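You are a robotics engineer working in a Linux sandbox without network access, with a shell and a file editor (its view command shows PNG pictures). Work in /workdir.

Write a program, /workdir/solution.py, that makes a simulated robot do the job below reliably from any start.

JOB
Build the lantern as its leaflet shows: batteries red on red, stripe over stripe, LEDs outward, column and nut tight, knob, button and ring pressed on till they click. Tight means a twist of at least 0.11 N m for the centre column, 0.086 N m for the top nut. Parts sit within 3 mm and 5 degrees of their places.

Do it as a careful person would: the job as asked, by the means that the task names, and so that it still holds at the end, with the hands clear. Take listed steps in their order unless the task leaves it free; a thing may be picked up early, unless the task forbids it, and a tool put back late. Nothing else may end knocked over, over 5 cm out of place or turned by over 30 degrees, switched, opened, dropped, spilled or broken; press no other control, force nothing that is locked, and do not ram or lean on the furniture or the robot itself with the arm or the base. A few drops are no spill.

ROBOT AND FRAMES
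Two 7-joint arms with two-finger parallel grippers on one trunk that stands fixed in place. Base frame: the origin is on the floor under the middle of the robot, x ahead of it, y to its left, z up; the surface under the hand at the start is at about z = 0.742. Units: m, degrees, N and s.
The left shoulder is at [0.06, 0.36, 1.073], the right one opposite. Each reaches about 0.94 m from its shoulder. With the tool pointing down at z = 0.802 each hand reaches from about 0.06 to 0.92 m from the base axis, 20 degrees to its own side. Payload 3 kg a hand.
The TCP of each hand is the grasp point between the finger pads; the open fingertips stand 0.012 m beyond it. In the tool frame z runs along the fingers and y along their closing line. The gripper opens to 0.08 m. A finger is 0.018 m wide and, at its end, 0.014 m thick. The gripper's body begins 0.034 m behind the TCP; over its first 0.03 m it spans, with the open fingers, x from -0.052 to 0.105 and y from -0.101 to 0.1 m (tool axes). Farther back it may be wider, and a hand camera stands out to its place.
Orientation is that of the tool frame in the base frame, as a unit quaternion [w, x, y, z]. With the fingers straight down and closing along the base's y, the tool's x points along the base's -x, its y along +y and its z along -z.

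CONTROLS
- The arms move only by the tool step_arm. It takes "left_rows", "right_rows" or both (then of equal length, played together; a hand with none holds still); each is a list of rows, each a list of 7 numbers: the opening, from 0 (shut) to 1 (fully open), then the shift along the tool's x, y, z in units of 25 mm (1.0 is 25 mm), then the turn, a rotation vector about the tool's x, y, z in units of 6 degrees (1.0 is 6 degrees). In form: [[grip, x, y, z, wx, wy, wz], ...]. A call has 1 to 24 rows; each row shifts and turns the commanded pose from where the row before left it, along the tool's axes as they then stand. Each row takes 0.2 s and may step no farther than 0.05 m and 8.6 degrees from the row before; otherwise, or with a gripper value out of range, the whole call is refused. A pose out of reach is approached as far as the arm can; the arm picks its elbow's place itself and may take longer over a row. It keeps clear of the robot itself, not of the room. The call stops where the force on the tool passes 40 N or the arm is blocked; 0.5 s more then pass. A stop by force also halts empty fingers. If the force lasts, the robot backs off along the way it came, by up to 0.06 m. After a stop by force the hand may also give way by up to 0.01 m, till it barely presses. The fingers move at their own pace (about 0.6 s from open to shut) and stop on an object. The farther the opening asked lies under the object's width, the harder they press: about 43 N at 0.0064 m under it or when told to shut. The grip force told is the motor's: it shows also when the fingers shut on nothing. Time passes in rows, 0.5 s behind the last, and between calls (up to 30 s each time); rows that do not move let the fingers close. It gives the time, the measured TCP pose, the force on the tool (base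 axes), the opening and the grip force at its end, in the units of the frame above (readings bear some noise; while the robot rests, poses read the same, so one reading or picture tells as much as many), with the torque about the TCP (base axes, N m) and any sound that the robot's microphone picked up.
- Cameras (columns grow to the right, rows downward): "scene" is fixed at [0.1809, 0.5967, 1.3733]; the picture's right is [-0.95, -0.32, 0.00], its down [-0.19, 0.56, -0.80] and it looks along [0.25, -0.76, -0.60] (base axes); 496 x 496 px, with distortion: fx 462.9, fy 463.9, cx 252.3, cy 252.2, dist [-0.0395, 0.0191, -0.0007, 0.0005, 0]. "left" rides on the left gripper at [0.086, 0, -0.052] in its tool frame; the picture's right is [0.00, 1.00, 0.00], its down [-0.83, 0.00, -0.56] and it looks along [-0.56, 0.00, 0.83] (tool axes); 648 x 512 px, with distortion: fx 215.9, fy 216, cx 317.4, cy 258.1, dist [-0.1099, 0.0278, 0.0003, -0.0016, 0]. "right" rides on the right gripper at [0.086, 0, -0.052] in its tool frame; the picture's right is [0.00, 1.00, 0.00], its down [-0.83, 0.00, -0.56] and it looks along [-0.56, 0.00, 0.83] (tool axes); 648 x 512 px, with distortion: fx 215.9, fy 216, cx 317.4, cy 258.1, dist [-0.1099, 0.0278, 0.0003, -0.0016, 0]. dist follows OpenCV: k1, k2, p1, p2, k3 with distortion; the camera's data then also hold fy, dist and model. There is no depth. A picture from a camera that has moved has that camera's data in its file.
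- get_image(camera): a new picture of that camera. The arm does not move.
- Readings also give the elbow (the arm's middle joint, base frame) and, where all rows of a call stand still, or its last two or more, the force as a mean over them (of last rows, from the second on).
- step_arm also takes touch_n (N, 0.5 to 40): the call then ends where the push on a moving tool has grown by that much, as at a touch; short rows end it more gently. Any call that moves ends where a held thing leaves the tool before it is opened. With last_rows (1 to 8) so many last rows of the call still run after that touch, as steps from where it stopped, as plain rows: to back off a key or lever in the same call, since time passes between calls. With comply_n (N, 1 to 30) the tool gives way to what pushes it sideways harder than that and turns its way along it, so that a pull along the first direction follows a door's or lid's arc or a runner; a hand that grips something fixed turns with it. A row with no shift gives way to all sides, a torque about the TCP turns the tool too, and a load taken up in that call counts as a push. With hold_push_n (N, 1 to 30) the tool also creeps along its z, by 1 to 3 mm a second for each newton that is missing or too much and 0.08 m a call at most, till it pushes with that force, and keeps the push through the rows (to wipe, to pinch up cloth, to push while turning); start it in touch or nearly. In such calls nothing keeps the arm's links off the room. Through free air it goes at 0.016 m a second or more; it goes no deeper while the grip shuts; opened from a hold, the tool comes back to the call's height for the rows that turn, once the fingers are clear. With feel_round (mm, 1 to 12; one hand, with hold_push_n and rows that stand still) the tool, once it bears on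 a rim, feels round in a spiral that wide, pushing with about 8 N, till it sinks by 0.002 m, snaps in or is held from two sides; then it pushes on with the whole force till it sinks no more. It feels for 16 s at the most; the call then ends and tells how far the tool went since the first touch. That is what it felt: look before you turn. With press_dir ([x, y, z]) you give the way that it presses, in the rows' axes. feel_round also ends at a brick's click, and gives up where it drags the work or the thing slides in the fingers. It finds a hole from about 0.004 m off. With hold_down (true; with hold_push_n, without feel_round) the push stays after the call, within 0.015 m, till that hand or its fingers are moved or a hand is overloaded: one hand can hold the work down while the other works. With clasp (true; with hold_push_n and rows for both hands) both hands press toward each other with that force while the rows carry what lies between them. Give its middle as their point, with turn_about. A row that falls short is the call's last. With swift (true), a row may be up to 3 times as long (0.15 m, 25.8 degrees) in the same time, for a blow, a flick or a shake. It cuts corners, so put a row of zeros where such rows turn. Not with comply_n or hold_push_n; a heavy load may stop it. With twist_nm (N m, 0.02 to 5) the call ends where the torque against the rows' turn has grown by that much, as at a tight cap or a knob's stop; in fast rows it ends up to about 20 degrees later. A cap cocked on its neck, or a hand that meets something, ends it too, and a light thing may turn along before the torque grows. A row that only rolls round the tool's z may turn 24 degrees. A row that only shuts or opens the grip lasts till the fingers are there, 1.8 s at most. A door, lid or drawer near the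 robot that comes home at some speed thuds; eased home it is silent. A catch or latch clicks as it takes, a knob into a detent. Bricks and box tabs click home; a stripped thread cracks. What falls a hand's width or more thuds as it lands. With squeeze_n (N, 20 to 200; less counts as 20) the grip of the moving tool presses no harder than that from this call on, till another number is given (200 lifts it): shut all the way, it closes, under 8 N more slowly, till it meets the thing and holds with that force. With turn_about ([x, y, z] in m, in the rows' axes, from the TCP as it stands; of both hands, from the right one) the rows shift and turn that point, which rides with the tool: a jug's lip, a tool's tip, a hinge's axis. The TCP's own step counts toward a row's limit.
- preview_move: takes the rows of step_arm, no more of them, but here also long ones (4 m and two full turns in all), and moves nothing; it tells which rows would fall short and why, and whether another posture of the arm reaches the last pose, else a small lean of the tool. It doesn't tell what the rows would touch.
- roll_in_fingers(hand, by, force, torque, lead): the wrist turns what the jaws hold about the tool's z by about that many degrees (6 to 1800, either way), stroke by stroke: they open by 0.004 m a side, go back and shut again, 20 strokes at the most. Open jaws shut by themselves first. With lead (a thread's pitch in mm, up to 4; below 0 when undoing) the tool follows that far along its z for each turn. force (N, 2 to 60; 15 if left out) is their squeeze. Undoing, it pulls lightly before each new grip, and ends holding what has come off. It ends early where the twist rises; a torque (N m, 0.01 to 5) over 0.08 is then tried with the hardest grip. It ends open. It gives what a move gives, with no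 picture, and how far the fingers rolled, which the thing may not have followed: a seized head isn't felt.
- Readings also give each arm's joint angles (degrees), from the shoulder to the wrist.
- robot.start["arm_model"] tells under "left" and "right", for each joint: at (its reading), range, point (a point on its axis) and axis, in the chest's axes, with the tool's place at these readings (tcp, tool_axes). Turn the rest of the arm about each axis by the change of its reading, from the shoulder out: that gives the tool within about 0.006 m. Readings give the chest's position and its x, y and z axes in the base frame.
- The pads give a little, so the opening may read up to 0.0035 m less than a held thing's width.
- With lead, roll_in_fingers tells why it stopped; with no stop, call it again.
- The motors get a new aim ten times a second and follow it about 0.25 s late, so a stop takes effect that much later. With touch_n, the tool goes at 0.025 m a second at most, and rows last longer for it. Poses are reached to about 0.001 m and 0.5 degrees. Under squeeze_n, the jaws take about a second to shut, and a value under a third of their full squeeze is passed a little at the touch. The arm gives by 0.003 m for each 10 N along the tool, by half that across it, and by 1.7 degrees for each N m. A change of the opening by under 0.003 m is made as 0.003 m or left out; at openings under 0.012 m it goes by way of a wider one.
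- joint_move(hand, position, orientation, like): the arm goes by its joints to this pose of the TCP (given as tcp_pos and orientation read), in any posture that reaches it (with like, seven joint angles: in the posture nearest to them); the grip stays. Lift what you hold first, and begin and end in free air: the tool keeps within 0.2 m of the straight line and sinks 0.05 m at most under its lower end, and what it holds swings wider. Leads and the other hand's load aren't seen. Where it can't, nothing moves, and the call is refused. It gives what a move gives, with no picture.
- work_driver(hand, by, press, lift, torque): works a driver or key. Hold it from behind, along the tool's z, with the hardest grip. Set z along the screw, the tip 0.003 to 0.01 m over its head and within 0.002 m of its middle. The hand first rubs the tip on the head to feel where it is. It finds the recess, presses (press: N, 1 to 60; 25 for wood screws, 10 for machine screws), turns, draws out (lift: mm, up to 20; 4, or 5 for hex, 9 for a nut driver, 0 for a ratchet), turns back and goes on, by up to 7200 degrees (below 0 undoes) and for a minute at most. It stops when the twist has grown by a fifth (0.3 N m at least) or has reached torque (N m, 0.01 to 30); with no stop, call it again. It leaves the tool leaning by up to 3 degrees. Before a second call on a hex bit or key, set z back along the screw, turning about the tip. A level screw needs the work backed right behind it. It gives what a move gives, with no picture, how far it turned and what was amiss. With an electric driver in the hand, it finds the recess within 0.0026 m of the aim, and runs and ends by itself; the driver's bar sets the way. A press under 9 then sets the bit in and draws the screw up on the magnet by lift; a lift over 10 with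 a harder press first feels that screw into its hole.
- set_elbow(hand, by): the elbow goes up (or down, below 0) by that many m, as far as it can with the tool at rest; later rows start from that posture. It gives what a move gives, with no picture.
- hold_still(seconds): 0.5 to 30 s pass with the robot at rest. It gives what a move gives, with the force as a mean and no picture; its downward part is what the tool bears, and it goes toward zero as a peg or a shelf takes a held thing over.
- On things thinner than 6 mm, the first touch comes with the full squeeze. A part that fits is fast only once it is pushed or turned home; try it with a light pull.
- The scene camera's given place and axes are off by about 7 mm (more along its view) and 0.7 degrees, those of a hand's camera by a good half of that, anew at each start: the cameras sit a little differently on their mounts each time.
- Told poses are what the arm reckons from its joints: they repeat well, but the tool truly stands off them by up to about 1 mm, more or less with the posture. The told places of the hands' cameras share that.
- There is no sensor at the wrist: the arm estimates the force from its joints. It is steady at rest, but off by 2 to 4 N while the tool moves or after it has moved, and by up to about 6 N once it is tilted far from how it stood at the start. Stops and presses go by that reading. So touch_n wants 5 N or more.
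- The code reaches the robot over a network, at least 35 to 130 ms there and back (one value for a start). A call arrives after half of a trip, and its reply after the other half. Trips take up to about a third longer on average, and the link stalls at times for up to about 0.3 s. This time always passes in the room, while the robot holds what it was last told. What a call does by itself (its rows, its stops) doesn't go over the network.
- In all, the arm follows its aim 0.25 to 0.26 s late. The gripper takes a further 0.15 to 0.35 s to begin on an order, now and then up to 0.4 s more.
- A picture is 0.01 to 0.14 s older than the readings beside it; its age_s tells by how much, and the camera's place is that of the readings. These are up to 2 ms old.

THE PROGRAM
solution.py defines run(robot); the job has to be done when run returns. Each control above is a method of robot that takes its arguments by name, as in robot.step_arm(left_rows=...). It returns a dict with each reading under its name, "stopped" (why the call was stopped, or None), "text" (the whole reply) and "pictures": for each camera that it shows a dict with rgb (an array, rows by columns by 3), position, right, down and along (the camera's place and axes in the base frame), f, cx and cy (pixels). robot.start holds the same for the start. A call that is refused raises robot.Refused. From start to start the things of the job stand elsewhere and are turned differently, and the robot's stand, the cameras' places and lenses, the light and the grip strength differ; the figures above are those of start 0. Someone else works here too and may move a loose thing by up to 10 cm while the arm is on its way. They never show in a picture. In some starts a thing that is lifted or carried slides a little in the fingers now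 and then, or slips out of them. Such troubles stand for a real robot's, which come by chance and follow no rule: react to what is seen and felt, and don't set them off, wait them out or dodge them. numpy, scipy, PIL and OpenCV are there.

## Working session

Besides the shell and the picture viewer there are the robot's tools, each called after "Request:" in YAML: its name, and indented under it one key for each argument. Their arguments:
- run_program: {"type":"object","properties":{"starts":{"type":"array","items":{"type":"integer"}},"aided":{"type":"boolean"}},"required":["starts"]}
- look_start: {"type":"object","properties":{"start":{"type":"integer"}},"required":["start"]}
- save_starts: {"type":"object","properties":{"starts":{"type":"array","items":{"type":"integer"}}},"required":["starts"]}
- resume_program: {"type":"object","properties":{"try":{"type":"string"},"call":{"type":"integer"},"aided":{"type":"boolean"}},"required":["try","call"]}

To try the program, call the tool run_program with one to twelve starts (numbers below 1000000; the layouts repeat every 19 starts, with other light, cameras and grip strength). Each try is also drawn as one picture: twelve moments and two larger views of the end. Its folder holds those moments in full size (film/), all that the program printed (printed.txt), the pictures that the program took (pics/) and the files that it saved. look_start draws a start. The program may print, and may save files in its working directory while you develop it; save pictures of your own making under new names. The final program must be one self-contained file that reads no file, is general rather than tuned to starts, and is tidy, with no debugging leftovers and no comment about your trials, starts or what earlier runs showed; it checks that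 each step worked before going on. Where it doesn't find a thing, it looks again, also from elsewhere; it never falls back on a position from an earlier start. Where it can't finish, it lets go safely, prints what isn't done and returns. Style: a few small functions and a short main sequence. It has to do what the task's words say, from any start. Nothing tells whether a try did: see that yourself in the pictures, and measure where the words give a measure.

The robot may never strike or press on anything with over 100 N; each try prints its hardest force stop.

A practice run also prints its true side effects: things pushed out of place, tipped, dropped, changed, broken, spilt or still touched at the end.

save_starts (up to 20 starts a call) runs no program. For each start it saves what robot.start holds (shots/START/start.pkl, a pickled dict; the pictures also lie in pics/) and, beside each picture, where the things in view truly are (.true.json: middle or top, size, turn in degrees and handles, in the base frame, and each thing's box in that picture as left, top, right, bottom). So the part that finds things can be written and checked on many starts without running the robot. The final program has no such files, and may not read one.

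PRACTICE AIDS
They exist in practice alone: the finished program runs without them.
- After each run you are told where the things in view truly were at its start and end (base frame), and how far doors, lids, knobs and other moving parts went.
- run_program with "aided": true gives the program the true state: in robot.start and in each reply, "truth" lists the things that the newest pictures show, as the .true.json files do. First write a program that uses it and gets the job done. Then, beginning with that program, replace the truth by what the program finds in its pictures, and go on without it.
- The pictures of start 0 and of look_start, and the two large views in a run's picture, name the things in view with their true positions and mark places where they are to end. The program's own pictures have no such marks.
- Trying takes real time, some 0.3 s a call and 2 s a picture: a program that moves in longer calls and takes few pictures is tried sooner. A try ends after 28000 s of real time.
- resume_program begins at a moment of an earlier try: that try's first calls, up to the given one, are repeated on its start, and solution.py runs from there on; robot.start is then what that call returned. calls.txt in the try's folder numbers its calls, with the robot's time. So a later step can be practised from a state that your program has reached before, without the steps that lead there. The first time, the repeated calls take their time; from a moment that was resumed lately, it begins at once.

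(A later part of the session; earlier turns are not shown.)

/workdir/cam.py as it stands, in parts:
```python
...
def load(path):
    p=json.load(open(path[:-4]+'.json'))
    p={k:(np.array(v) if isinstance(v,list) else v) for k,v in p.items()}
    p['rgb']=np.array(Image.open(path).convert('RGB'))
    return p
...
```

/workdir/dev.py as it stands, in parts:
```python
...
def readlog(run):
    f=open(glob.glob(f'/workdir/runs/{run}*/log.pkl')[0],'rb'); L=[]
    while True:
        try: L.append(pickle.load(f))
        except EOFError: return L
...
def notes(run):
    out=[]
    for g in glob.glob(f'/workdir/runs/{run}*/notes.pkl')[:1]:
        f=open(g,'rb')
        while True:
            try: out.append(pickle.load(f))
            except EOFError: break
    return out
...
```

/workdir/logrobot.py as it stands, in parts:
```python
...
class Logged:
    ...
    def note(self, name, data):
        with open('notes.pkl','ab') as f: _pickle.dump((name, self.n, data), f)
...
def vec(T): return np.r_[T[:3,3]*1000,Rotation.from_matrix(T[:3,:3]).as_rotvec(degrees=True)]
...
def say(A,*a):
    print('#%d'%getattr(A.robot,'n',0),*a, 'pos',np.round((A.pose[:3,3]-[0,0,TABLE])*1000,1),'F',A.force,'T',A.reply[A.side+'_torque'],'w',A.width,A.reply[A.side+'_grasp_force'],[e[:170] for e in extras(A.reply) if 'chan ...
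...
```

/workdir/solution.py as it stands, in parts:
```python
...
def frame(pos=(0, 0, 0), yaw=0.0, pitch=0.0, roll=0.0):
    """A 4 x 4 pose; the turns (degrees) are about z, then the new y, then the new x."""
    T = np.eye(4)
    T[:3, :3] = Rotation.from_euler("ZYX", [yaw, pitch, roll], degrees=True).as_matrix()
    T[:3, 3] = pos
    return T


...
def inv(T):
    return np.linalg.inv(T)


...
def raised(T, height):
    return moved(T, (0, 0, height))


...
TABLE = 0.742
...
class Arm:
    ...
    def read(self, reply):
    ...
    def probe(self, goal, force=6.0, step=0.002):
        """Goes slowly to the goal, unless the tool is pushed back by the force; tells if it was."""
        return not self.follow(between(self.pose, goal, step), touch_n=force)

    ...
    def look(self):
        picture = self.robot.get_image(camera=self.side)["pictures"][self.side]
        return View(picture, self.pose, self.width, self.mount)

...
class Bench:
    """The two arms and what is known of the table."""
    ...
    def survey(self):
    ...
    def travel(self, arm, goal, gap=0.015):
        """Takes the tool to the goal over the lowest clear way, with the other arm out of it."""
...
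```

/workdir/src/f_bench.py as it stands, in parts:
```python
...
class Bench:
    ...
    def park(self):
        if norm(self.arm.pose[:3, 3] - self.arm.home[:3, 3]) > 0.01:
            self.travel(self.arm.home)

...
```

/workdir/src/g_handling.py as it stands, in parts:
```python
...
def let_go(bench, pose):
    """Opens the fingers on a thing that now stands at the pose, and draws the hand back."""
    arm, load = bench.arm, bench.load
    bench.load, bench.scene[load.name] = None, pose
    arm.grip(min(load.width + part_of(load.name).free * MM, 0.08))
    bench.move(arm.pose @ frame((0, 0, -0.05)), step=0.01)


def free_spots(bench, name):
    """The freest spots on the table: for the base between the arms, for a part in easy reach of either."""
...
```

```bash
cd /workdir && cat src/g_handling.py src/h_steps.py
```

```text
# ---------------------------------------------------------------- taking things and putting them in place

ROUND = tuple(range(0, 360, 15))


def gripped(height, *headings, lean=0, x=0):
    return [pointing((x * MM, 0, height * MM), yaw, lean) for yaw in headings or (0,)]


@dataclass
class Part:
    """How a kind of part is handled; sizes in mm."""
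    grips: list             # tool poses in its frame
    width: float            # between the pads
    rim: float              # how far over its seat it stops if it misses
    over: float             # how far over its seat it is lined up
    spins: tuple = ROUND    # turns that leave it the same
    take: float = 16        # how much wider the fingers are opened to take it
    free: float = 12        # and to let it go
    stop: float = 0         # how far over its seat the hand's way ends
    squeeze: float = 200


PARTS = {
    "base": Part([frame(yaw=yaw) @ gripped(25.5, 90, x=44.7)[0] @ frame(yaw=turn) for yaw in ROUND[::6] for turn in (0, 180)],
                 2, 0, 30, (0,)),
    "battery": Part(gripped(30, 90, -90), 64.8, 11, 50, (0,), 15, 15),
    "deck": Part(gripped(50, 90, -90), 50.7, 25, 60, (0,), 20, 16),
    "button": Part(gripped(17), 12.9, 10, 45, free=6, stop=1.2),
    "knob": Part(gripped(17), 15.8, 10, 45, free=5, stop=1.2),
    "board": Part(gripped(64, 90, -90), 1.2, 10.5, 40, (0,), 19, 12),
    "column": Part(gripped(160), 7.6, 54, 125, stop=5),
    "retainer": Part(gripped(19), 48.6, 70, 90, take=21, stop=15.3),
    "globe": Part(gripped(91), 57.6, 138, 158, take=22, free=16, stop=11.3, squeeze=20),
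    "rod": Part(gripped(85), 5.6, 16, 50, free=10),
    "hood": Part(gripped(30), 34.4, 53, 70, take=21, free=15),
    "nut": Part(gripped(16), 29, 24, 50, stop=7),
    "ring": Part([grip for lean in (-30, -20, -40) for grip in gripped(15.5, 180, lean=lean)], 35, 11, 40, (0,), stop=1.5),
}
PECKS = sorted(itertools.product(np.arange(-3, 4) * 1.2 * MM, np.arange(-2, 3) * MM), key=lambda p: np.hypot(p[0], 1.5 * p[1]))


def part_of(name):
    return PARTS[name.rstrip(" 1234")]


def width_of(name, grip):
    """The width between the pads; a battery can also be taken across."""
    return 0.0215 if name.startswith("battery") and abs(grip[1, 1]) > 0.7 else part_of(name).width * MM


def rack_of(name):
    return {"board": "board rack", "rod": "rod rack", "column": "rod rack"}.get(name.rstrip(" 1234"))


@dataclass
class Plan:
    worth: float = -1.0     # about 1 if it is easy, below 0 if it cannot be done
    arm: Arm = None
    grip: np.ndarray = None
    spin: float = 0.0       # the turn that the thing is taken to have
    target: int = 0


def plan(bench, name, targets, grips=None, snug=(), without=()):
    """The best way to bring a thing to one of the targets; snug are those things that it fits into there."""
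    part, best = part_of(name), Plan()
    for arm in bench.arms:
        here, there = bench.obstacles(arm, name, *without), bench.obstacles(arm, name, *snug)
        for grip in grips or part.grips:
            wide = width_of(name, grip) + part.take * MM
            pick, spin = max((bench.comfort(arm, bench.scene[name] @ frame(yaw=spin) @ grip, wide, here), spin) for spin in part.spins)
            if pick > max(best.worth - 0.2, 0):
                put, k = max((bench.comfort(arm, target @ grip, wide + (part.free - part.take) * MM, there), k)
                             for k, target in enumerate(targets))
                worth = min(pick, put) + 0.1 * max(pick, put) + 0.03 * (arm is bench.arm) - 0.003 * abs(tilt_of(grip) - tilt_of(part.grips[0]))
                best = max(best, Plan(worth, arm, grip, spin, k), key=lambda option: option.worth)
    return best


def see_on_table(bench, name):
    """Corrects a thing's pose by a picture from near; a thing in a rack goes by its rack."""
    scene, seen = bench.scene, rack_of(name) or name
    covers = scene.covers(name, seen)
    options = dict(shift=0.001, turn=0.005, reaches=(4, 2.5, 2)) if rack_of(name) else {}
    pose, share = fit_standing([bench.arm.look()], kind_of(seen).looks, scene[seen], covers, **options)
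    log("see", name, vec(inv(scene[seen]) @ pose)[[0, 1, 5]], round(share, 2))
    if share < kind_of(seen).least:
        raise Lost(name, "is not where it was")
    scene[name] = pose @ inv(scene[seen]) @ scene[name]


def see_load(bench, view):
    """Corrects how the thing sits in the fingers, where it may have slid or swung."""
    load = bench.load

    def slid(x):
        return twist([x[0], 0, x[1], 0, x[2], x[3]]) @ load.pose

    x, shares = fit([(view, view.open_pixels(), kind_of(load.name).looks, lambda x: inv(view.mount) @ slid(x))],
                    [0.002, 0.002, 0.05, 0.03])
    log("load", load.name, x[:2] * 1000, np.degrees(x[2:]), round(shares[0], 2))
    if load.name == "ring":
        load.pose = slid(x)


def take(bench, name, plan):
    """Picks a thing up."""
    arm, grip, part, width = plan.arm, plan.grip, part_of(name), width_of(name, plan.grip)
    bench.use(arm)
    bench.scene[name] = bench.scene[name] @ frame(yaw=plan.spin)
    arm.opening = min(width + part.take * MM, 0.08)
    hover = raised(bench.scene[name] @ grip, 0.05)
    bench.travel(pointing(hover[:3, 3], yaw_of(bench.scene[name])) if rack_of(name) == "board rack" else hover)
    see_on_table(bench, name)
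    goal = bench.scene[name] @ grip
    bench.move(raised(goal, 0.05), raised(goal, 0.025))
    if arm.probe(raised(goal, 0.004), 8, 0.0025):
        bench.move(raised(goal, 0.05))
        raise Lost(name, "cannot be reached")
    if name in ("ring", "base"):
        arm.settle(raised(goal, 0.004))
        arm.probe(raised(goal, -0.004), step=0.001)
        log("floor", (arm.pose - goal)[:3, 3] * 1000)
        goal = raised(goal, (arm.pose - goal)[2, 3] + 0.0004)
    arm.settle(goal)
    arm.grip(0, squeeze_n=part.squeeze)
    log("gripped", name, arm.side, round(arm.width * 1000, 1), vec(arm.pose), arm.joints)
    if abs(arm.width - width) > 0.003 or arm.width < 0.0004:
        arm.grip(min(width + part.take * MM, 0.08))
        bench.move(raised(goal, 0.05))
        raise Lost(name, "was missed by the fingers")
    hold = inv(arm.pose) @ bench.scene[name]
    bench.load = Load(name, moved(hold, (0, (inv(grip) - hold)[1, 3], 0)), arm.width)
    see_load(bench, arm.look())
    bench.move(raised(arm.pose, 0.05), step=0.01)


def let_go(bench, pose):
    """Opens the fingers on a thing that now stands at the pose, and draws the hand back."""
    arm, load = bench.arm, bench.load
    bench.load, bench.scene[load.name] = None, pose
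    arm.grip(min(load.width + part_of(load.name).free * MM, 0.08))
    bench.move(arm.pose @ frame((0, 0, -0.05)), step=0.01)


def free_spots(bench, name):
    """The freest spots on the table: for the base between the arms, for a part in easy reach of either."""
    spots = GRID[::10, ::10].reshape(-1, 3)
    spots = spots[Solid(bench.scene["mat"], 540, 680, -10, 10).distance(spots) < 0]
    gaps = np.min([solid.distance(spots + (0, 0, height)) - height / 3 for solid in bench.scene.solids(name)
                   for height in (0, 0.1)], axis=0)
    worth = np.minimum(gaps, 0.11) - 0.01 * norm(spots - bench.scene[name][:3, 3])
    reach = [norm((spots - arm.chain.points[0])[:, :2]) for arm in bench.arms]
    if name == "base":
        easy = [(np.maximum(*reach) < 0.72) & (np.abs(spots[:, 1]) < 0.13) & (spots[:, 0] > 0.36)]
    else:
        easy = [(r > 0.42) & (r < 0.66) & (np.abs(spots[:, 1] - arm.home[1, 3] / 2) < 0.2) for r, arm in zip(reach, bench.arms)]
    return [spots[np.argmax(worth - ~mask)] for mask in easy]


def spare_grips(name):
    """Grips that only serve to move a thing over the table."""
    grips = {"ring": gripped(13, 0, 180, 30, -30, 150, -150), "battery": gripped(30, 0, 90, 180, -90)}
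    return [raised(grip, abs(lean) / 10 * MM) @ frame(pitch=lean) for grip in grips.get(name.rstrip(" 12"), part_of(name).grips)
            for lean in ((0,) if name == "base" else (0, 12, -12, 25, -25))]


def shift(bench, name):
    """Moves a thing to a free spot on the table; False if no hand can do so."""
    yaws = (yaw_of(bench.scene[name]),) if name == "base" else (180, 135, 225) if name == "ring" else ROUND[::3]
    targets = [frame(spot, yaw) for spot in free_spots(bench, name) for yaw in yaws]
    way = plan(bench, name, targets, spare_grips(name))
    log("shift", name, vec(targets[way.target]), round(way.worth, 2))
    if way.worth > 0.1:
        take(bench, name, way)
        goal = targets[way.target] @ inv(bench.load.pose)
        bench.travel(raised(goal, 0.025))
        bench.arm.probe(raised(goal, -0.003))
        log("set down", (bench.arm.pose - goal)[:3, 3] * 1000)
        bench.check_load()
        let_go(bench, targets[way.target])
    return way.worth > 0.1


def see_lantern(bench, view):
    """Corrects the lantern's pose by the uppermost of its large parts; False if that does not show there."""
    top = next(name for name in ("hood", "deck", "base") if name in bench.built)
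    load = bench.load
    covers = bench.scene.covers(*list(bench.built)[:list(bench.built).index(top) + 1], load.name)
    covers += covers_of(load.name, bench.arm.pose @ load.pose)
    pose, share = fit_standing([view], KINDS[top].looks, bench.scene[top], covers, turn=0.001 if top == "hood" else 0.1)
    log("lantern", top, vec(inv(bench.scene[top]) @ pose)[[0, 1, 5]], round(share, 2))
    if share > 0.4:
        bench.set_lantern(pose @ inv(bench.built[top]))
    return share > 0.4


def lower(bench, place):
    """Lines the held part up over its place in the lantern and lowers it, feeling round for the way in."""
    arm, name = bench.arm, bench.load.name
    part = part_of(name)

    def goal():
        return bench.scene["base"] @ place @ inv(bench.load.pose)

    for _ in range(2):
        back = 0.065 if name in ("deck", "hood", "nut") else 0
        bench.travel(raised(goal(), part.over * MM) @ frame((-back, 0, 0)))
        view = arm.look()
        see_load(bench, view)
        if not see_lantern(bench, view):
            raise Trouble("the lantern is not where it was")
        bench.move(raised(goal(), part.over * MM), raised(goal(), (part.rim + 12) * MM))
        level = frame(yaw=heading(arm.pose))
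        for peck in PECKS[:15]:
            aim = moved(goal(), apply(level, (*peck, 0)))
            arm.settle(raised(aim, (part.rim + 3) * MM))
            touched = arm.probe(raised(aim, (part.stop - 4) * MM), step=0.001 if part.rim < 30 else 0.002)
            bench.check_load()
            high = (arm.pose - aim)[2, 3] / MM - part.stop
            log("lower", name, np.array(peck) * 1000, touched, "high", round(high, 1), (arm.pose - aim)[:2, 3] * 1000, arm.force, arm.joints)
            if touched and abs(high) < 3:
                return
            bench.move(raised(arm.pose, max(part.rim + 3 - part.stop - high, 2) * MM), step=0.01)
    raise Trouble(f"the {name} does not go in")


def bring(bench, name, places, snug=()):
    """Fetches a part and lowers it into one of its places, which it returns; the hand still holds it."""
    for _ in range(5):
        targets = [raised(bench.scene["base"] @ place, part_of(name).stop * MM) for place in places]
        way = plan(bench, name, targets, snug=snug)
        log("plan", name, round(way.worth, 2))
        try:
            if way.worth < 0.25 and free_up(bench, name, lambda other: plan(bench, name, targets, None, snug, [other]).worth):
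                continue
            if way.worth < 0:
                raise Trouble(f"no hand can get at the {name}")
            take(bench, name, way)
            lower(bench, places[way.target])
            return places[way.target]
        except Lost as lost:
            log("lost:", lost)
            if rack_of(lost.name):
                raise
            bench.look_for(lost.name)
    raise Trouble(f"the {name} could not be brought")


def free_up(bench, name, worth_without):
    """Moves a part that is hard to get at, or else a loose thing that stands in its way."""
    if not rack_of(name) and shift(bench, name):
        return True
    near = [other for other in LOOSE if other not in (name, *bench.built)
            and norm((bench.scene[other] - bench.scene[name])[:3, 3]) < 0.2]
    return any(worth_without(other) > 0.25 and shift(bench, other) for other in near)
# ---------------------------------------------------------------- the steps of the leaflet

FINGERTIPS, PALM = 12.0, -34.7      # along the tool's z, in mm
COLUMN_TIP = 183.0


def seat(x, y, z, turns=(0,), about=0):
    """The poses that a part may take in the lantern's frame; sizes in mm."""
    return [frame(yaw=about) @ frame((x * MM, y * MM, z * MM), turn) for turn in turns]


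def leave(bench, place):
    bench.built[bench.load.name] = place
    let_go(bench, bench.scene["base"] @ place)


def height_of(bench):
    return (bench.arm.pose[2, 3] - TABLE) / MM


def make_room(bench, name):
    """Moves the base between the arms, if one of them could not reach it well."""
    for _ in range(4):
        x, y = bench.scene[name][:2, 3]
        try:
            if abs(y) < 0.16 and np.hypot(x - 0.06, abs(y) + 0.36) < 0.745 or not shift(bench, name):
                return
        except Lost:
            bench.look_for(name)


def put(bench, name, places, snug=()):
    leave(bench, bring(bench, name, places, snug))


def press(bench, name, top):
    """Presses on a part with the shut fingertips, ever harder, till it clicks."""
    arm = bench.arm
    goal = pointing(raised(top, FINGERTIPS * MM)[:3, 3], heading(arm.pose))
    arm.opening = 0
    bench.move(raised(goal, 0.03))
    arm.grip(0)
    arm.settle(raised(goal, 0.006))
    touched = arm.probe(raised(goal, -0.004), step=0.001)
    log("press", name, touched, (arm.pose - goal)[:3, 3] * 1000, arm.heard)
    for force in (15, 22, 30, 39):
        if not touched or "snap" in arm.heard:
            break
        if force <= 30:
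            arm.follow([arm.pose] * 6, hold_push_n=force)
        else:
            arm.probe(raised(arm.pose, -0.016), force, 0.001)
        log("  pressed", force, arm.force, (arm.pose - goal)[:3, 3] * 1000, arm.heard)
    bench.move(raised(arm.pose, 0.04), step=0.005)
    if "snap" not in arm.heard:
        raise Trouble(f"the {name} does not click")


def press_on(bench, name, places):
    for arm in bench.arms:
        arm.heard = ""
    put(bench, name, places, ("deck",))
    press(bench, name, raised(bench.scene[name], 0.0145))


def run_down(bench, name):
    """Rolls a threaded part in the fingers till it meets its seat."""
    arm = bench.arm
    for _ in range(12):
        reply = arm.read(bench.robot.roll_in_fingers(hand=arm.side, by=1800, force=15, torque=0.05, lead=1.25))
        log("roll", name, vec(arm.pose), arm.joints, reply.get("fingers rolled"), reply["stopped"])
        arm.opening = arm.width
        if reply["stopped"]:
            return
    raise Trouble(f"the {name} does not come to its seat")


def tighten(bench, name, axis, push):
    """Turns a seated part on till the twist is well over what is asked, pressing the lantern to the table."""
    arm, stops = bench.arm, 0
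    for _ in range(5):
        arm.grip(0, squeeze_n=200)
        arm.follow([arm.pose] * 4, hold_push_n=push)
        start = arm.pose
        stopped = not arm.follow([start @ frame(yaw=2 * k) for k in range(1, 24)], hold_push_n=push, twist_nm=0.2)
        turned = wrap(heading(start) - heading(arm.pose))
        log("tighten", name, round(arm.width * 1000, 1), stopped, round(turned, 1), vec(arm.pose), arm.reply["stopped"])
        stops += stopped and "torque" in arm.reply["stopped"]
        if stops == 2:
            return
    raise Trouble(f"the {name} does not get tight")


def screw_on(bench, name, places):
    """Runs the column or the nut down its thread, feels whether it is home, and tightens it."""
    place = bring(bench, name, places)
    arm, load = bench.arm, bench.load
    axis, bench.load = pointing(arm.pose[:3, 3], heading(arm.pose)), None
    for _ in range(4):
        run_down(bench, name)
        axis = pointing(arm.pose[:3, 3], heading(axis))
        if name == "column":
            arm.grip(0.024)
            arm.settle(axis)
            arm.probe(raised(axis, -0.03), step=0.001)
            high = height_of(bench) - PALM - COLUMN_TIP
        else:
            arm.grip(0.04)
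            bench.move(raised(axis, 0.016))
            arm.grip(0.016)
            arm.probe(axis, step=0.001)
            high = height_of(bench) - FINGERTIPS - 171
            bench.move(raised(arm.pose, 0.003))
            arm.grip(0.04)
            arm.settle(raised(axis, (175 + high) * MM + TABLE - axis[2, 3]))
        log("home?", name, round(high, 1))
        if high < 1.5:
            break
        arm.settle(axis)
    else:
        raise Trouble(f"the {name} sticks on its thread")
    tighten(bench, name, axis, 14 if name == "column" else 12)
    bench.load = load
    bench.set_lantern(frame((*arm.pose[:2, 3], TABLE), yaw_of(bench.scene["base"])))
    leave(bench, place)
    see_turn(bench)


def see_turn(bench):
    """Finds how the lantern stands after a screw may have turned it along."""
    arm, base = bench.arm, bench.scene["base"]
    bench.travel(pointing(raised(base, 0.24)[:3, 3], arm.chain.bearing(base)) @ frame((0.06, 0, 0)))
    view = arm.look()
    pieces = KINDS["deck"].looks[:1] + [(cylinder(7, 36, 50, y=40), RED), (block(30, 0, -8, 12, y=-50), WARM)]
    covers = [c for name in ("hood", "retainer") if name in bench.built for c in covers_of(name, bench.scene[name])]
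    masks = [view.open_pixels(covers)]
    deck = max((bench.scene["deck"] @ frame(yaw=yaw) for yaw in range(-180, 180, 6)),
               key=lambda pose: edge_support([view], masks, pieces[:1], pose, 3))
    deck, share = fit_standing([view], pieces[:1], deck, covers, shift=0.001)
    deck = deck @ frame(yaw=-90 * round(yaw_of(inv(bench.scene["deck"]) @ deck) / 90))
    log("turn", vec(inv(bench.scene["deck"]) @ deck), round(share, 2))
    bench.set_lantern(deck @ inv(bench.built["deck"]))


def hang_ring(bench, name, places):
    """Sets the ring on the column's tip from the side, then turns it from above and presses it home."""
    for arm in bench.arms:
        arm.heard = ""
    put(bench, name, places)
    arm, lantern = bench.arm, bench.scene["base"]
    top = raised(lantern, 0.2185)
    facing = yaw_of(bench.scene[name] @ RING_AT_REST @ frame(pitch=-90))
    start = min((facing + 90, facing - 90), key=lambda yaw: abs(wrap(yaw - arm.chain.bearing(top))))
    turn = wrap(yaw_of(lantern) - start, 180)
    arm.opening = 0.03
    bench.travel(pointing(raised(top, 0.04)[:3, 3], start))
    arm.look()
    arm.settle(pointing(raised(top, 0.001)[:3, 3], start))
    arm.grip(0)
    log("ring faces", arm.width, turn)
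    bench.move(pointing(arm.pose[:3, 3], start + turn), turn=4)
    arm.grip(0.02)
    press(bench, name, top)
    arm.look()


STEPS = [
    (make_room, "base"),
    (put, "battery 1", seat(0, 19.3, 5), ("base",)),
    (put, "battery 2", seat(0, -19.3, 5), ("base",)),
    (put, "deck", seat(0, 0, 10), ("base",)),
    (press_on, "button", seat(0, 40, 46, (90, -90))),
    (press_on, "knob", seat(0, -40, 46, (90, -90))),
    *[(put, f"board {k + 1}", seat(-15, 0, 50, about=90 * k), [f"board {j + 1}" for j in range(4)]) for k in range(4)],
    (screw_on, "column", seat(0, 0, 7, ROUND)),
    (put, "retainer", seat(0, 0, 114, ROUND), ("column",)),
    (put, "globe", seat(0, 0, 46, ROUND), ("column", "retainer")),
    *[(put, f"rod {k + 1}", seat(31, 31, 46, range(15, 76, 10), about=90 * k)) for k in range(4)],
    (put, "hood", seat(0, 0, 131, ROUND)),
    (screw_on, "nut", seat(0, 0, 159, ROUND)),
    (hang_ring, "ring", [pose @ frame(pitch=90) @ inv(RING_AT_REST) for pose in seat(0, 0, 200.5, ROUND)]),
]
```

```bash
cd /workdir && for f in harness.py logrobot.py dev.py mk.py build.sh offplan.py offcase.py mont.py trace.py; do echo "=== $f"; cat $f; done; echo; head -60 explib.py
```

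```text
=== harness.py
STATE = None
def save_state(B, label):
    B.robot.note('state', dict(label=label, scene=dict(B.scene), built=B.built, held={k:(a.side,h) for k,(a,h) in B.held.items()},
        arms=[dict(mount=a.mount, opening=a.opening) for a in B.arms], extra=getattr(B,'extra',{}),
        start={k:B.robot.start[k] for k in ('arm_model','chest position')}, n=B.robot.n))
    B.robot.note('mounts', {a.side:a.mount for a in B.arms})
    print('== state', label, 'call', B.robot.n)
def begin(robot):
    robot = Logged(robot)
    if STATE is None:
        B = Bench(robot); B.extra = {}; B.survey(); save_state(B, 'survey'); return B
    S = _pickle.loads(bytes.fromhex(STATE))
    robot.start = {**S['start'], **robot.start}; robot.n = S['n']
    if 'left_tcp_pos' not in robot.start: robot.start.update(robot.hold_still(seconds=0.5))
    B = Bench(robot); B.scene.update(S['scene']); B.built = S['built']; B.extra = S['extra']
    for a, d in zip(B.arms, S['arms']): a.mount, a.opening = d['mount'], d['opening']
    B.held = {k: ([a for a in B.arms if a.side == s][0], h) for k, (s, h) in S['held'].items()}
    B.robot.note('mounts', {a.side:a.mount for a in B.arms})
    return B
def tell(B, *names):
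    rep = B.robot.get_image(camera='scene')
    for t in rep.get('truth', []):
        if any(n in t['name'] for n in names): print('   truth', t['name'], t['centre'], 'yaw', t['yaw'], 'tilt', t['tilt'], 'z', [round((z-TABLE)*1000) for z in t['foot_top_z']])
=== logrobot.py

import pickle as _pickle
class Logged:
    def __init__(self, robot):
        self._r = robot; self.start = robot.start; self.Refused = robot.Refused; self.n = 0
        self._f = open('log.pkl', 'wb')
        _pickle.dump(('start', {}, {k: v for k, v in robot.start.items() if k != 'pictures'}), self._f)
    def note(self, name, data):
        with open('notes.pkl','ab') as f: _pickle.dump((name, self.n, data), f)
    def __getattr__(self, name):
        def call(**kw):
            rep = getattr(self._r, name)(**kw)
            self.n += 1
            _pickle.dump((name, kw, {k: v for k, v in rep.items() if k != 'pictures'}), self._f); self._f.flush()
            return rep
        return call
np.set_printoptions(precision=2,suppress=True,linewidth=200)
def vec(T): return np.r_[T[:3,3]*1000,Rotation.from_matrix(T[:3,:3]).as_rotvec(degrees=True)]
def extras(rep):
    return [l for l in rep['text'].split('\n') if not l.startswith(('t:','left_','right_','chest','left joints','right joints','stops so far','truth'))]
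def say(A,*a):
    print('#%d'%getattr(A.robot,'n',0),*a, 'pos',np.round((A.pose[:3,3]-[0,0,TABLE])*1000,1),'F',A.force,'T',A.reply[A.side+'_torque'],'w',A.width,A.reply[A.side+'_grasp_force'],[e[:170] for e in extras(A.reply) if 'changed by as much' not in e] or '')
def truth(robot,name):
    return [frame((*t['centre'][:2],t['foot_top_z'][0]),t['yaw']) for t in robot.start['truth'] if t['name']==name]
def viewpose(target,yaw,lean,dist):
    T=pointing((0,0,0),yaw,lean); C=T@CAMERA
    return moved(T,np.array(target)-C[:3,2]*dist-C[:3,3])
def log(*a): print(*a)
=== dev.py
import glob, json, pickle, sys
from PIL import Image
for _f in sorted(glob.glob('/workdir/src/[a-y]_*.py')):
    exec(compile(open(_f).read(), _f, 'exec'))
from mont import mont, pics
from cam import load
np.set_printoptions(precision=2,suppress=True,linewidth=170)
def draw(view, pieces, to_cam, half=110, s=4, centre=None):
    allp=np.vstack([p for p,_ in pieces])
    uv=view.pixels(apply(to_cam,allp)); c=(uv.min(0)+uv.max(0))/2 if centre is None else np.array(centre)
    M=np.array([[s,0,s*(half-c[0])],[0,s,s*(half-c[1])]],float)
    im=cv2.warpAffine(np.ascontiguousarray(view.image[...,:3]),M,(int(2*half*s),int(2*half*s)),flags=cv2.INTER_CUBIC)
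    im=np.clip((np.clip(im,0,255)/230.)**0.7*255,0,255).astype('uint8')
    for corners,col in pieces:
        p,uv,n=outline(view,corners,to_cam)
        for a in uv@M[:,:2].T+M[:,2]:
            if np.all(abs(a)<5000): cv2.circle(im,tuple(int(round(v)) for v in a),1 if s>2.5 else 0,(255,0,255),-1)
    return im
def readlog(run):
    f=open(glob.glob(f'/workdir/runs/{run}*/log.pkl')[0],'rb'); L=[]
    while True:
        try: L.append(pickle.load(f))
        except EOFError: return L
def pose_of(rep,side):
    w,x,y,z=rep[side+'_orientation']; T=frame(rep[side+'_tcp_pos']); T[:3,:3]=Rotation.from_quat([x,y,z,w]).as_matrix(); return T
def views_of(run):
    L=readlog(run); out=[]; I=[i for i,l in enumerate(L) if l[0]=='get_image']
    M={}
    for f,n in zip(pics(run)[-len(I):],I):
        _,side=f.split('/')[-1][:-4].split('_')
        if side=='scene': continue
        k=n-1
        while side+'_tcp_pos' not in L[k][2]: k-=1
        v=View(load(f),pose_of(L[k][2],side),L[k][2][side+'_gripper_width'],CAMERA); v.side=side; v.n=n; v.file=f
        out.append(v)
    for name,n,d in notes(run):
        if name=='mounts':
            for v in out: v.mount=d[v.side]
    return L,out
def vec(T): return np.r_[T[:3,3]*1000,Rotation.from_matrix(T[:3,:3]).as_rotvec(degrees=True)]
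def notes(run):
    out=[]
    for g in glob.glob(f'/workdir/runs/{run}*/notes.pkl')[:1]:
        f=open(g,'rb')
        while True:
            try: out.append(pickle.load(f))
            except EOFError: break
    return out
def log(*a): print(*a)
=== mk.py
"""mk.py exp.py [run label]: builds solution.py, from a saved state if given"""
import sys,glob,pickle
src=''.join(open(f).read()+'\n' for f in sorted(glob.glob('/workdir/src/[a-y]_*.py')))
src+=open('/workdir/logrobot.py').read()+open('/workdir/harness.py').read()
if len(sys.argv)>2:
    d=glob.glob(f'/workdir/runs/{sys.argv[2]}*')[0]
    f=open(d+'/notes.pkl','rb'); found=None
    while True:
        try: name,n,data=pickle.load(f)
        except EOFError: break
        if name=='state' and data['label']==sys.argv[3]: found=data
    src+='STATE = %r\n'%pickle.dumps(found).hex()
    print('resume',d.split('/')[-1],'call',found['n'])
src+=open("/workdir/explib.py").read()+open(sys.argv[1]).read()
compile(src,'solution.py','exec')
open('/workdir/solution.py','w').write(src)
=== build.sh
#!/bin/bash
cd /workdir; cat src/[a-y]_*.py "$@" > solution.py
=== offplan.py
from dev import *
import dev
START=readlog('011')[0][2]
class R: start=START
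def one(f):
    S0,M=pickle.load(open(f,'rb')); s=int(f.split('start')[1][:-4])%19
    out=['%2d '%s]
    dev.log=lambda *a: out.append(' [shift %s %s %.2f]'%(a[1],a[2][:2].round(),a[3])) if a[0]=='shift' else None
    B=Bench(R); B.scene.update(S0); t0=time.time()
    if 'knob' not in B.scene: B.scene['knob']=frame((0.73,-0.3,TABLE))
    def take(B,name,way): B.arm=way.arm; B.load=Load(name,inv(way.grip),0); out.append('|%s %s%.2f'%(name[:3],way.arm.side[0],way.worth))
    def let_go(B,pose): B.scene[B.load.name]=pose; B.load=None
    dev.take=take; dev.let_go=let_go; dev.lower=lambda *a:None; B.travel=lambda g:None; B.check_load=lambda:None
    for a in B.arms: a.probe=lambda *a:None
    if 'move' in sys.argv: dev.shift(B,'base')
    make_room(B,'base')
    try:
      for st in STEPS[1:]:
        name,places=st[1:3]; snug=st[3] if len(st)>3 else ('deck',) if st[0] is press_on else ()
        put(B,name,places,snug)
    except Trouble as e: out.append(str(e))
    print(''.join(out),'%.0fs'%(time.time()-t0),flush=True)
from multiprocessing import Pool
cv2.setNumThreads(1)
with Pool(2) as P: P.map(one,sorted(glob.glob('tmp/det_*.pkl')),1)
=== offcase.py
from dev import *
import dev
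dev.log=lambda *a:None
START=readlog('011')[0][2]
class R: start=START
files={int(f.split('start')[1][:-4])%19:f for f in glob.glob('tmp/det_*.pkl')}
def state(s,upto):
    S0,M=pickle.load(open(files[s],'rb')); B=Bench(R); B.scene.update(S0)
    if 'knob' not in B.scene: B.scene['knob']=frame((0.73,-0.3,TABLE))
    for st in STEPS[1:]:
        if st[1]==upto: return B
        B.built[st[1]]=st[2][0]; B.set_lantern(B.scene['base'])
if __name__=='__main__':
  ims=[]
  for s,name in [(3,'ring'),(4,'battery 1'),(5,'battery 2'),(7,'battery 1'),(7,'retainer'),(7,'nut'),(8,'battery 2'),(8,'retainer'),(8,'hood'),(9,'knob'),(9,'retainer'),(11,'battery 2'),(11,'knob'),(16,'battery 1'),(11,'hood'),(5,'hood')]:
    B=state(s,name); part=part_of(name); out=[]
    pts=hand_points(round((part.width+part.take)*MM,3))
    for lean in (0,10,-10,20,-20,30,-30):
        best=(-9,)
        for g in part.grips:
            for sp in part.spins:
                T=B.scene[name]@frame(yaw=sp)@g@frame(pitch=-lean)
                c=min((clearance(T,pts,solids_of(n,p)),n) for n,p in B.scene.items() if n!=name)
                e=max(B.comfort(a,T,(part.width+part.take)*MM,B.obstacles(a,name)) for a in B.arms)
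                best=max(best,(round(e,2),round(c[0]*1000,1),c[1]))
        out.append((lean,*map(lambda v: v if isinstance(v,str) else float(v),best)))
    print(s,name,out)
    im=np.full((400,400,3),255,'uint8'); c=B.scene[name][:3,3]
    def P(p): return np.c_[200-(p[:,1]-c[1])*1000,200-(p[:,0]-c[0])*1000].astype(np.int32)
    for n,p in B.scene.items():
        for sx,sy,z0,z1,co,x,y in bodies_of(n):
            cv2.polylines(im,[P(apply(p,block(sx,sy,0,None,x,y,co)))],True,(255,0,0) if n==name else (0,0,255) if z1>60 else (0,0,0),1)
    cv2.putText(im,f'{s} {name}',(5,15),0,0.5,(0,0,0),1); cv2.rectangle(im,(0,0),(399,399),(128,128,128),1); ims.append(im)
  mont(ims,'tmp/a.png',4,gamma=1)
=== mont.py
import sys,glob,numpy as np,cv2
from PIL import Image
def mont(fs,out,cols=3,crop=None,s=1,gamma=0.75):
    ims=[]
    for f in fs:
        a=np.array(Image.open(f).convert('RGB')) if isinstance(f,str) else f
        if crop: a=a[crop[1]:crop[3],crop[0]:crop[2]]
        a=np.clip((a/220.)**gamma*255,0,255).astype('uint8')
        if s!=1: a=cv2.resize(a,None,fx=s,fy=s,interpolation=cv2.INTER_CUBIC)
        a=np.ascontiguousarray(a)
        if isinstance(f,str): cv2.putText(a,f.split('/')[-1][:-4],(3,14),0,0.5,(255,255,0),1)
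        ims.append(a)
    h=max(a.shape[0] for a in ims); w=max(a.shape[1] for a in ims)
    rows=(len(ims)+cols-1)//cols
    W=np.zeros((rows*h,cols*w,3),'uint8')
    for i,a in enumerate(ims): W[i//cols*h:i//cols*h+a.shape[0],i%cols*w:i%cols*w+a.shape[1]]=a
    Image.fromarray(W).save(out)
def pics(run): return [f for f in sorted(glob.glob(f'runs/{run}*/pics/*.png'),key=lambda f:int(f.split('/')[-1].split('_')[0])) if not f.split('/')[-1].startswith('000')]
=== trace.py
from dev import *
L=readlog(sys.argv[1]); a,b=int(sys.argv[2]),int(sys.argv[3])
n0=min([n for _,n,_ in notes(sys.argv[1])]+[0]) if 'arm_model' in L[0][2] and L[0][2].get('t',0)==0 else [n for _,n,_ in notes(sys.argv[1])][0]
aim={s:pose_of(L[0][2],s) for s in ('left','right')}; last=dict(aim); t=L[0][2]['t']
for i,(name,kw,rep) in enumerate(L[1:],n0+1):
    if name=='get_image': continue
    s='left' if 'left_rows' in kw or kw.get('hand')=='left' else 'right'
    old=aim[s]
    for r in kw.get(s+'_rows',[]): aim[s]=aim[s]@twist([*np.array(r[1:4])*0.025,*np.radians(np.array(r[4:])*6)])
    P=pose_of(rep,s)
    if a<=i<=b: print(i,name[:4],s[0],len(kw.get(s+'_rows',[])),{k:v for k,v in kw.items() if 'rows' not in k},'dt %.1f'%(rep['t']-t),'cmd',(aim[s]-old)[:3,3]*1000,'got',(P-last[s])[:3,3]*1000,'err',(P-aim[s])[:3,3]*1000,'F',rep[s+'_force'],'STOP' if rep['stopped'] else '')
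    if rep['stopped'] or name!='step_arm': aim[s]=P
    last[s]=P; t=rep['t']

def refit(B, name, views, covers=None, **kw):
    pose, share = fit_standing(views, kind_of(name).looks, B.scene[name], B.scene.covers(name) if covers is None else covers, **kw)
    log('refit', name, vec(inv(B.scene[name]) @ pose), round(share, 2))
    return pose
def off(arm, goal): return (arm.pose - goal)[:3, 3] * 1000
def take(B, name, arm, grip, opening, hover=0.05, squeeze=200, lift=0.06, fitit=True):
    arm.opening = opening
    B.travel(arm, raised(B.scene[name] @ grip, hover))
    v = arm.look()
    rack = 'board rack' if 'board' in name else 'rod rack' if name.startswith(('rod', 'column')) else None
    if rack:
        pose = refit(B, rack, [v], []); B.scene[name] = pose @ inv(B.scene[rack]) @ B.scene[name]
    elif fitit: B.scene[name] = refit(B, name, [v])
    goal = B.scene[name] @ grip
    arm.move(raised(goal, 0.03))
    hit = arm.probe(raised(goal, 0.003), 8, 0.0025)
    arm.settle(goal)
    say(arm, 'down', hit, 'off', off(arm, goal))
    arm.grip(0, squeeze_n=squeeze); say(arm, 'grip')
    B.held[name] = (arm, inv(arm.pose) @ B.scene[name])
    arm.move(raised(arm.pose, lift), step=0.01); say(arm, 'lifted')
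    arm.look()
def lantern_look(B, arm, ref):
    v = arm.look()
    covers = [c for n, (a, h) in B.held.items() for c in covers_of(n, a.pose @ h)]
    covers += B.scene.covers(*B.held, 'base', 'deck', *([] if ref == 'base' else ['battery 1', 'battery 2']))
    looks = KINDS[ref].looks
    pose, share = fit_standing([v], looks, B.scene[ref], covers)
    log('lantern', ref, vec(inv(B.scene[ref]) @ pose), round(share, 2))
    B.set_lantern(pose @ inv(B.built[ref]))
def release(B, name, arm, place, opening, up=0.05):
    arm.grip(opening); say(arm, 'opened')
    B.held.pop(name); B.built[name] = place; B.set_lantern(B.scene['base'])
    arm.move(raised(arm.pose, up), step=0.01)
ALL = tuple(range(0, 360, 15))
def yaws(B, *names):
    rep = B.robot.get_image(camera='scene')
    print('   truth', [(t['name'][-6:], t['centre'][:2], t['yaw'], t['tilt'], round((t['foot_top_z'][0]-TABLE)*1000)) for t in rep.get('truth', []) if any(n in t['name'] for n in names)])
def roll(B, arm, **kw):
    t = arm.reply['t']; arm.read(B.robot.roll_in_fingers(hand=arm.side, **kw))
    print('roll', kw, 'dt %.0f' % (arm.reply['t'] - t), 'head %.0f' % heading(arm.pose), 'q7', arm.joints[6], (arm.pose[:3, 3] - [0, 0, TABLE]) * 1000, 'Tz', arm.reply[arm.side + '_torque'][2], extras(arm.reply))
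def turn(B, arm, by, per=2.0, **kw):
    h = heading(arm.pose); n = int(abs(by) / per)
    ok = arm.follow([arm.pose @ frame(yaw=by * (k + 1) / n) for k in range(n)], **kw)
    say(arm, 'turn', kw, 'by %.1f' % wrap(h - heading(arm.pose)), ok)
def underside(B, arm):
    other = [a for a in B.arms if a is not arm][0]; s = arm.chain.sign
    arm.move(raised(arm.pose, 1.1 - arm.pose[2, 3]), pointing((0.5, -0.09 * s, 1.12), 70 * s, 50))
    other.move(pointing((0.5, 0.2 * s, 1.1), -70 * s, 60), pointing((0.51, 0.04 * s, 1.07), -70 * s, 65)); other.look()
    other.move(pointing((0.5, 0.2 * s, 1.1), -70 * s, 60), other.home); arm.move(pointing((0.5, -0.09 * s, 1.12), 40 * s))
```

View /workdir/start0/pics/000_scene.png

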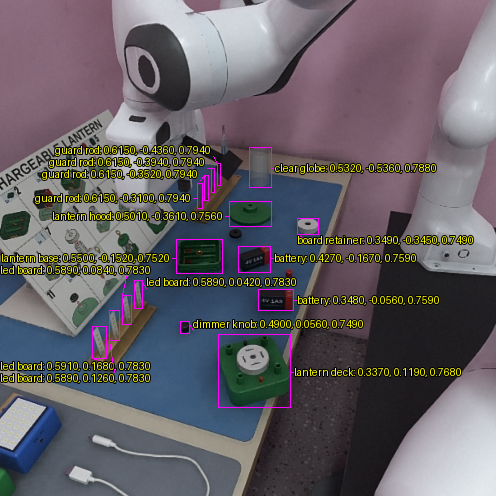

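```bash
cd /workdir && mv harness.py old/harness_021.py && mv explib.py old/ && mv e[0-9]*.py exp[0-9].py meas*.py old/ && cat > src/i_main.py <<'EOF'
# ---------------------------------------------------------------- the job

def give_up(bench):
    """Sets down what the hand still holds."""
    arm = bench.arm
    if bench.load:
        spot = free_spots(bench, bench.load.name)[arm is bench.arms[1]]
        goal = raised(frame(spot) @ inv(bench.load.pose), 0.02)
        bench.travel(goal)
        arm.probe(raised(goal, -0.03))
        let_go(bench, frame(spot))


def run(robot):
    bench, steps = Bench(robot), list(STEPS)
    try:
        bench.survey()
        while steps:
            step, *details = steps[0]
            step(bench, *details)
            steps.pop(0)
    except (Trouble, robot.Refused) as trouble:
        print(f"Stopped, because {trouble}. Not done:", ", ".join(step[1] for step in steps))
        give_up(bench)
    bench.park()
EOF
cat > harness.py <<'EOF'
import traceback as _tb
STATE = None
def save_state(B, k):
    label = STEPS[k - 1][1] if k else 'survey'
    B.robot.note('state', dict(label=label, k=k, scene=dict(B.scene), built=B.built, arm=B.arms.index(B.arm),
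        arms=[dict(mount=a.mount, opening=a.opening) for a in B.arms],
        start={k: B.robot.start[k] for k in ('arm_model', 'chest position')}, n=B.robot.n))
    B.robot.note('mounts', {a.side: a.mount for a in B.arms})
    print('== state', label, 'call', B.robot.n, 't %.0f' % B.arm.reply['t'], 'cpu %.0f' % time.process_time(), flush=True)
def begin(robot):
    robot = Logged(robot)
    if STATE is None:
        B = Bench(robot); B.survey(); save_state(B, 0); return B, 0
    S = _pickle.loads(bytes.fromhex(STATE))
    robot.start = {**S['start'], **robot.start}; robot.n = S['n']
    if 'left_tcp_pos' not in robot.start: robot.start.update(robot.hold_still(seconds=0.5))
    B = Bench(robot); B.scene.update(S['scene']); B.built = S['built']; B.arm = B.arms[S['arm']]
    for a, d in zip(B.arms, S['arms']): a.mount, a.opening = d['mount'], d['opening']
    B.robot.note('mounts', {a.side: a.mount for a in B.arms})
    return B, S['k']
def tell(B, *names):
    rep = B.robot.get_image(camera='scene')
    print('   truth', [(t['name'][-8:], [round(v * 1000) for v in t['centre'][:2]], t['yaw'], t['tilt'], round((t['foot_top_z'][0] - TABLE) * 1000))
                       for t in rep.get('truth', []) if any(n in t['name'] for n in names)], 'mine', vec(B.scene['base'])[[0, 1, 5]])
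def run(robot):
    B, first = begin(robot)
    try:
        for k in range(first, len(STEPS)):
            step, *details = STEPS[k]
            step(B, *details)
            if 'truth' in B.arm.reply: tell(B, 'lantern base', details[0].rstrip(' 1234'))
            save_state(B, k + 1)
        B.park()
        print('ALL DONE')
    except Exception:
        print('FAILED at call', B.robot.n); _tb.print_exc(limit=-4, file=__import__('sys').stdout); say(B.arm); B.arm.look()
EOF
cat > mk.py <<'EOF'
"""mk.py [-e exp.py] [run label]: builds the dev solution.py, from a saved state if given"""
import sys,glob,pickle
args=sys.argv[1:]; exp=''
if args[:1]==['-e']: exp=open(args[1]).read(); args=args[2:]
src=''.join(open(f).read()+'\n' for f in sorted(glob.glob('/workdir/src/[a-y]_*.py')))
src+=open('/workdir/logrobot.py').read()+open('/workdir/harness.py').read()
if args:
    d=glob.glob(f'/workdir/runs/{args[0]}*')[0]
    f=open(d+'/notes.pkl','rb'); found=None
    while True:
        try: name,n,data=pickle.load(f)
        except EOFError: break
        if name=='state' and data['label']==args[1]: found=data
    src+='STATE = %r\n'%pickle.dumps(found).hex()
    print('resume',d.split('/')[-1],'call',found['n'])
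src+=exp
compile(src,'solution.py','exec')
open('/workdir/solution.py','w').write(src)
EOF
python3 mk.py; python3 -m pyflakes solution.py 2>&1 | head; python3 - <<'EOF'
from dev import *
L=readlog('021')
for l in L:
    if l[0]=='roll_in_fingers': print({k:v for k,v in l[2].items() if not k.startswith(('left_','right_','chest')) and k not in('text','truth')}); print([x for x in l[2]['text'].split('\n') if not x.startswith(('left','right','chest','truth'))]); 
for l in L:
    if l[1].get('twist_nm'): print(l[2]['stopped'])
EOF
```

```text
python3.13: No module named pyflakes
{'stopped': None, 't': 1042.1, 'fingers rolled': 640.0, 'strokes': 9}
['t: 1042.1', 'fingers rolled: 640.0', 'strokes: 9']
{'stopped': None, 't': 1103.5, 'fingers rolled': 300.0, 'strokes': 8}
['t: 1103.5', 'fingers rolled: 300.0', 'strokes: 8']
{'stopped': None, 't': 1164.0, 'fingers rolled': 661.0, 'strokes': 6}
['t: 1164.0', 'fingers rolled: 661.0', 'strokes: 6']
{'stopped': None, 't': 1230.2, 'fingers rolled': 600.0, 'strokes': 6}
['t: 1230.2', 'fingers rolled: 600.0', 'strokes: 6']
{'stopped': 'the twist at the wrist rose to the torque asked for', 't': 1243.9, 'fingers rolled': 12.0, 'strokes': 2}
['t: 1243.9', 'fingers rolled: 12.0', 'strokes: 2', 'stopped: the twist at the wrist rose to the torque asked for']
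stopped in row 17 (right hand): the torque grew by the amount asked; the commanded pose is now the measured one
stopped in row 3 (right hand): the torque grew by the amount asked; the commanded pose is now the measured one
stopped in row 8 (right hand): the torque grew by the amount asked; the commanded pose is now the measured one
```

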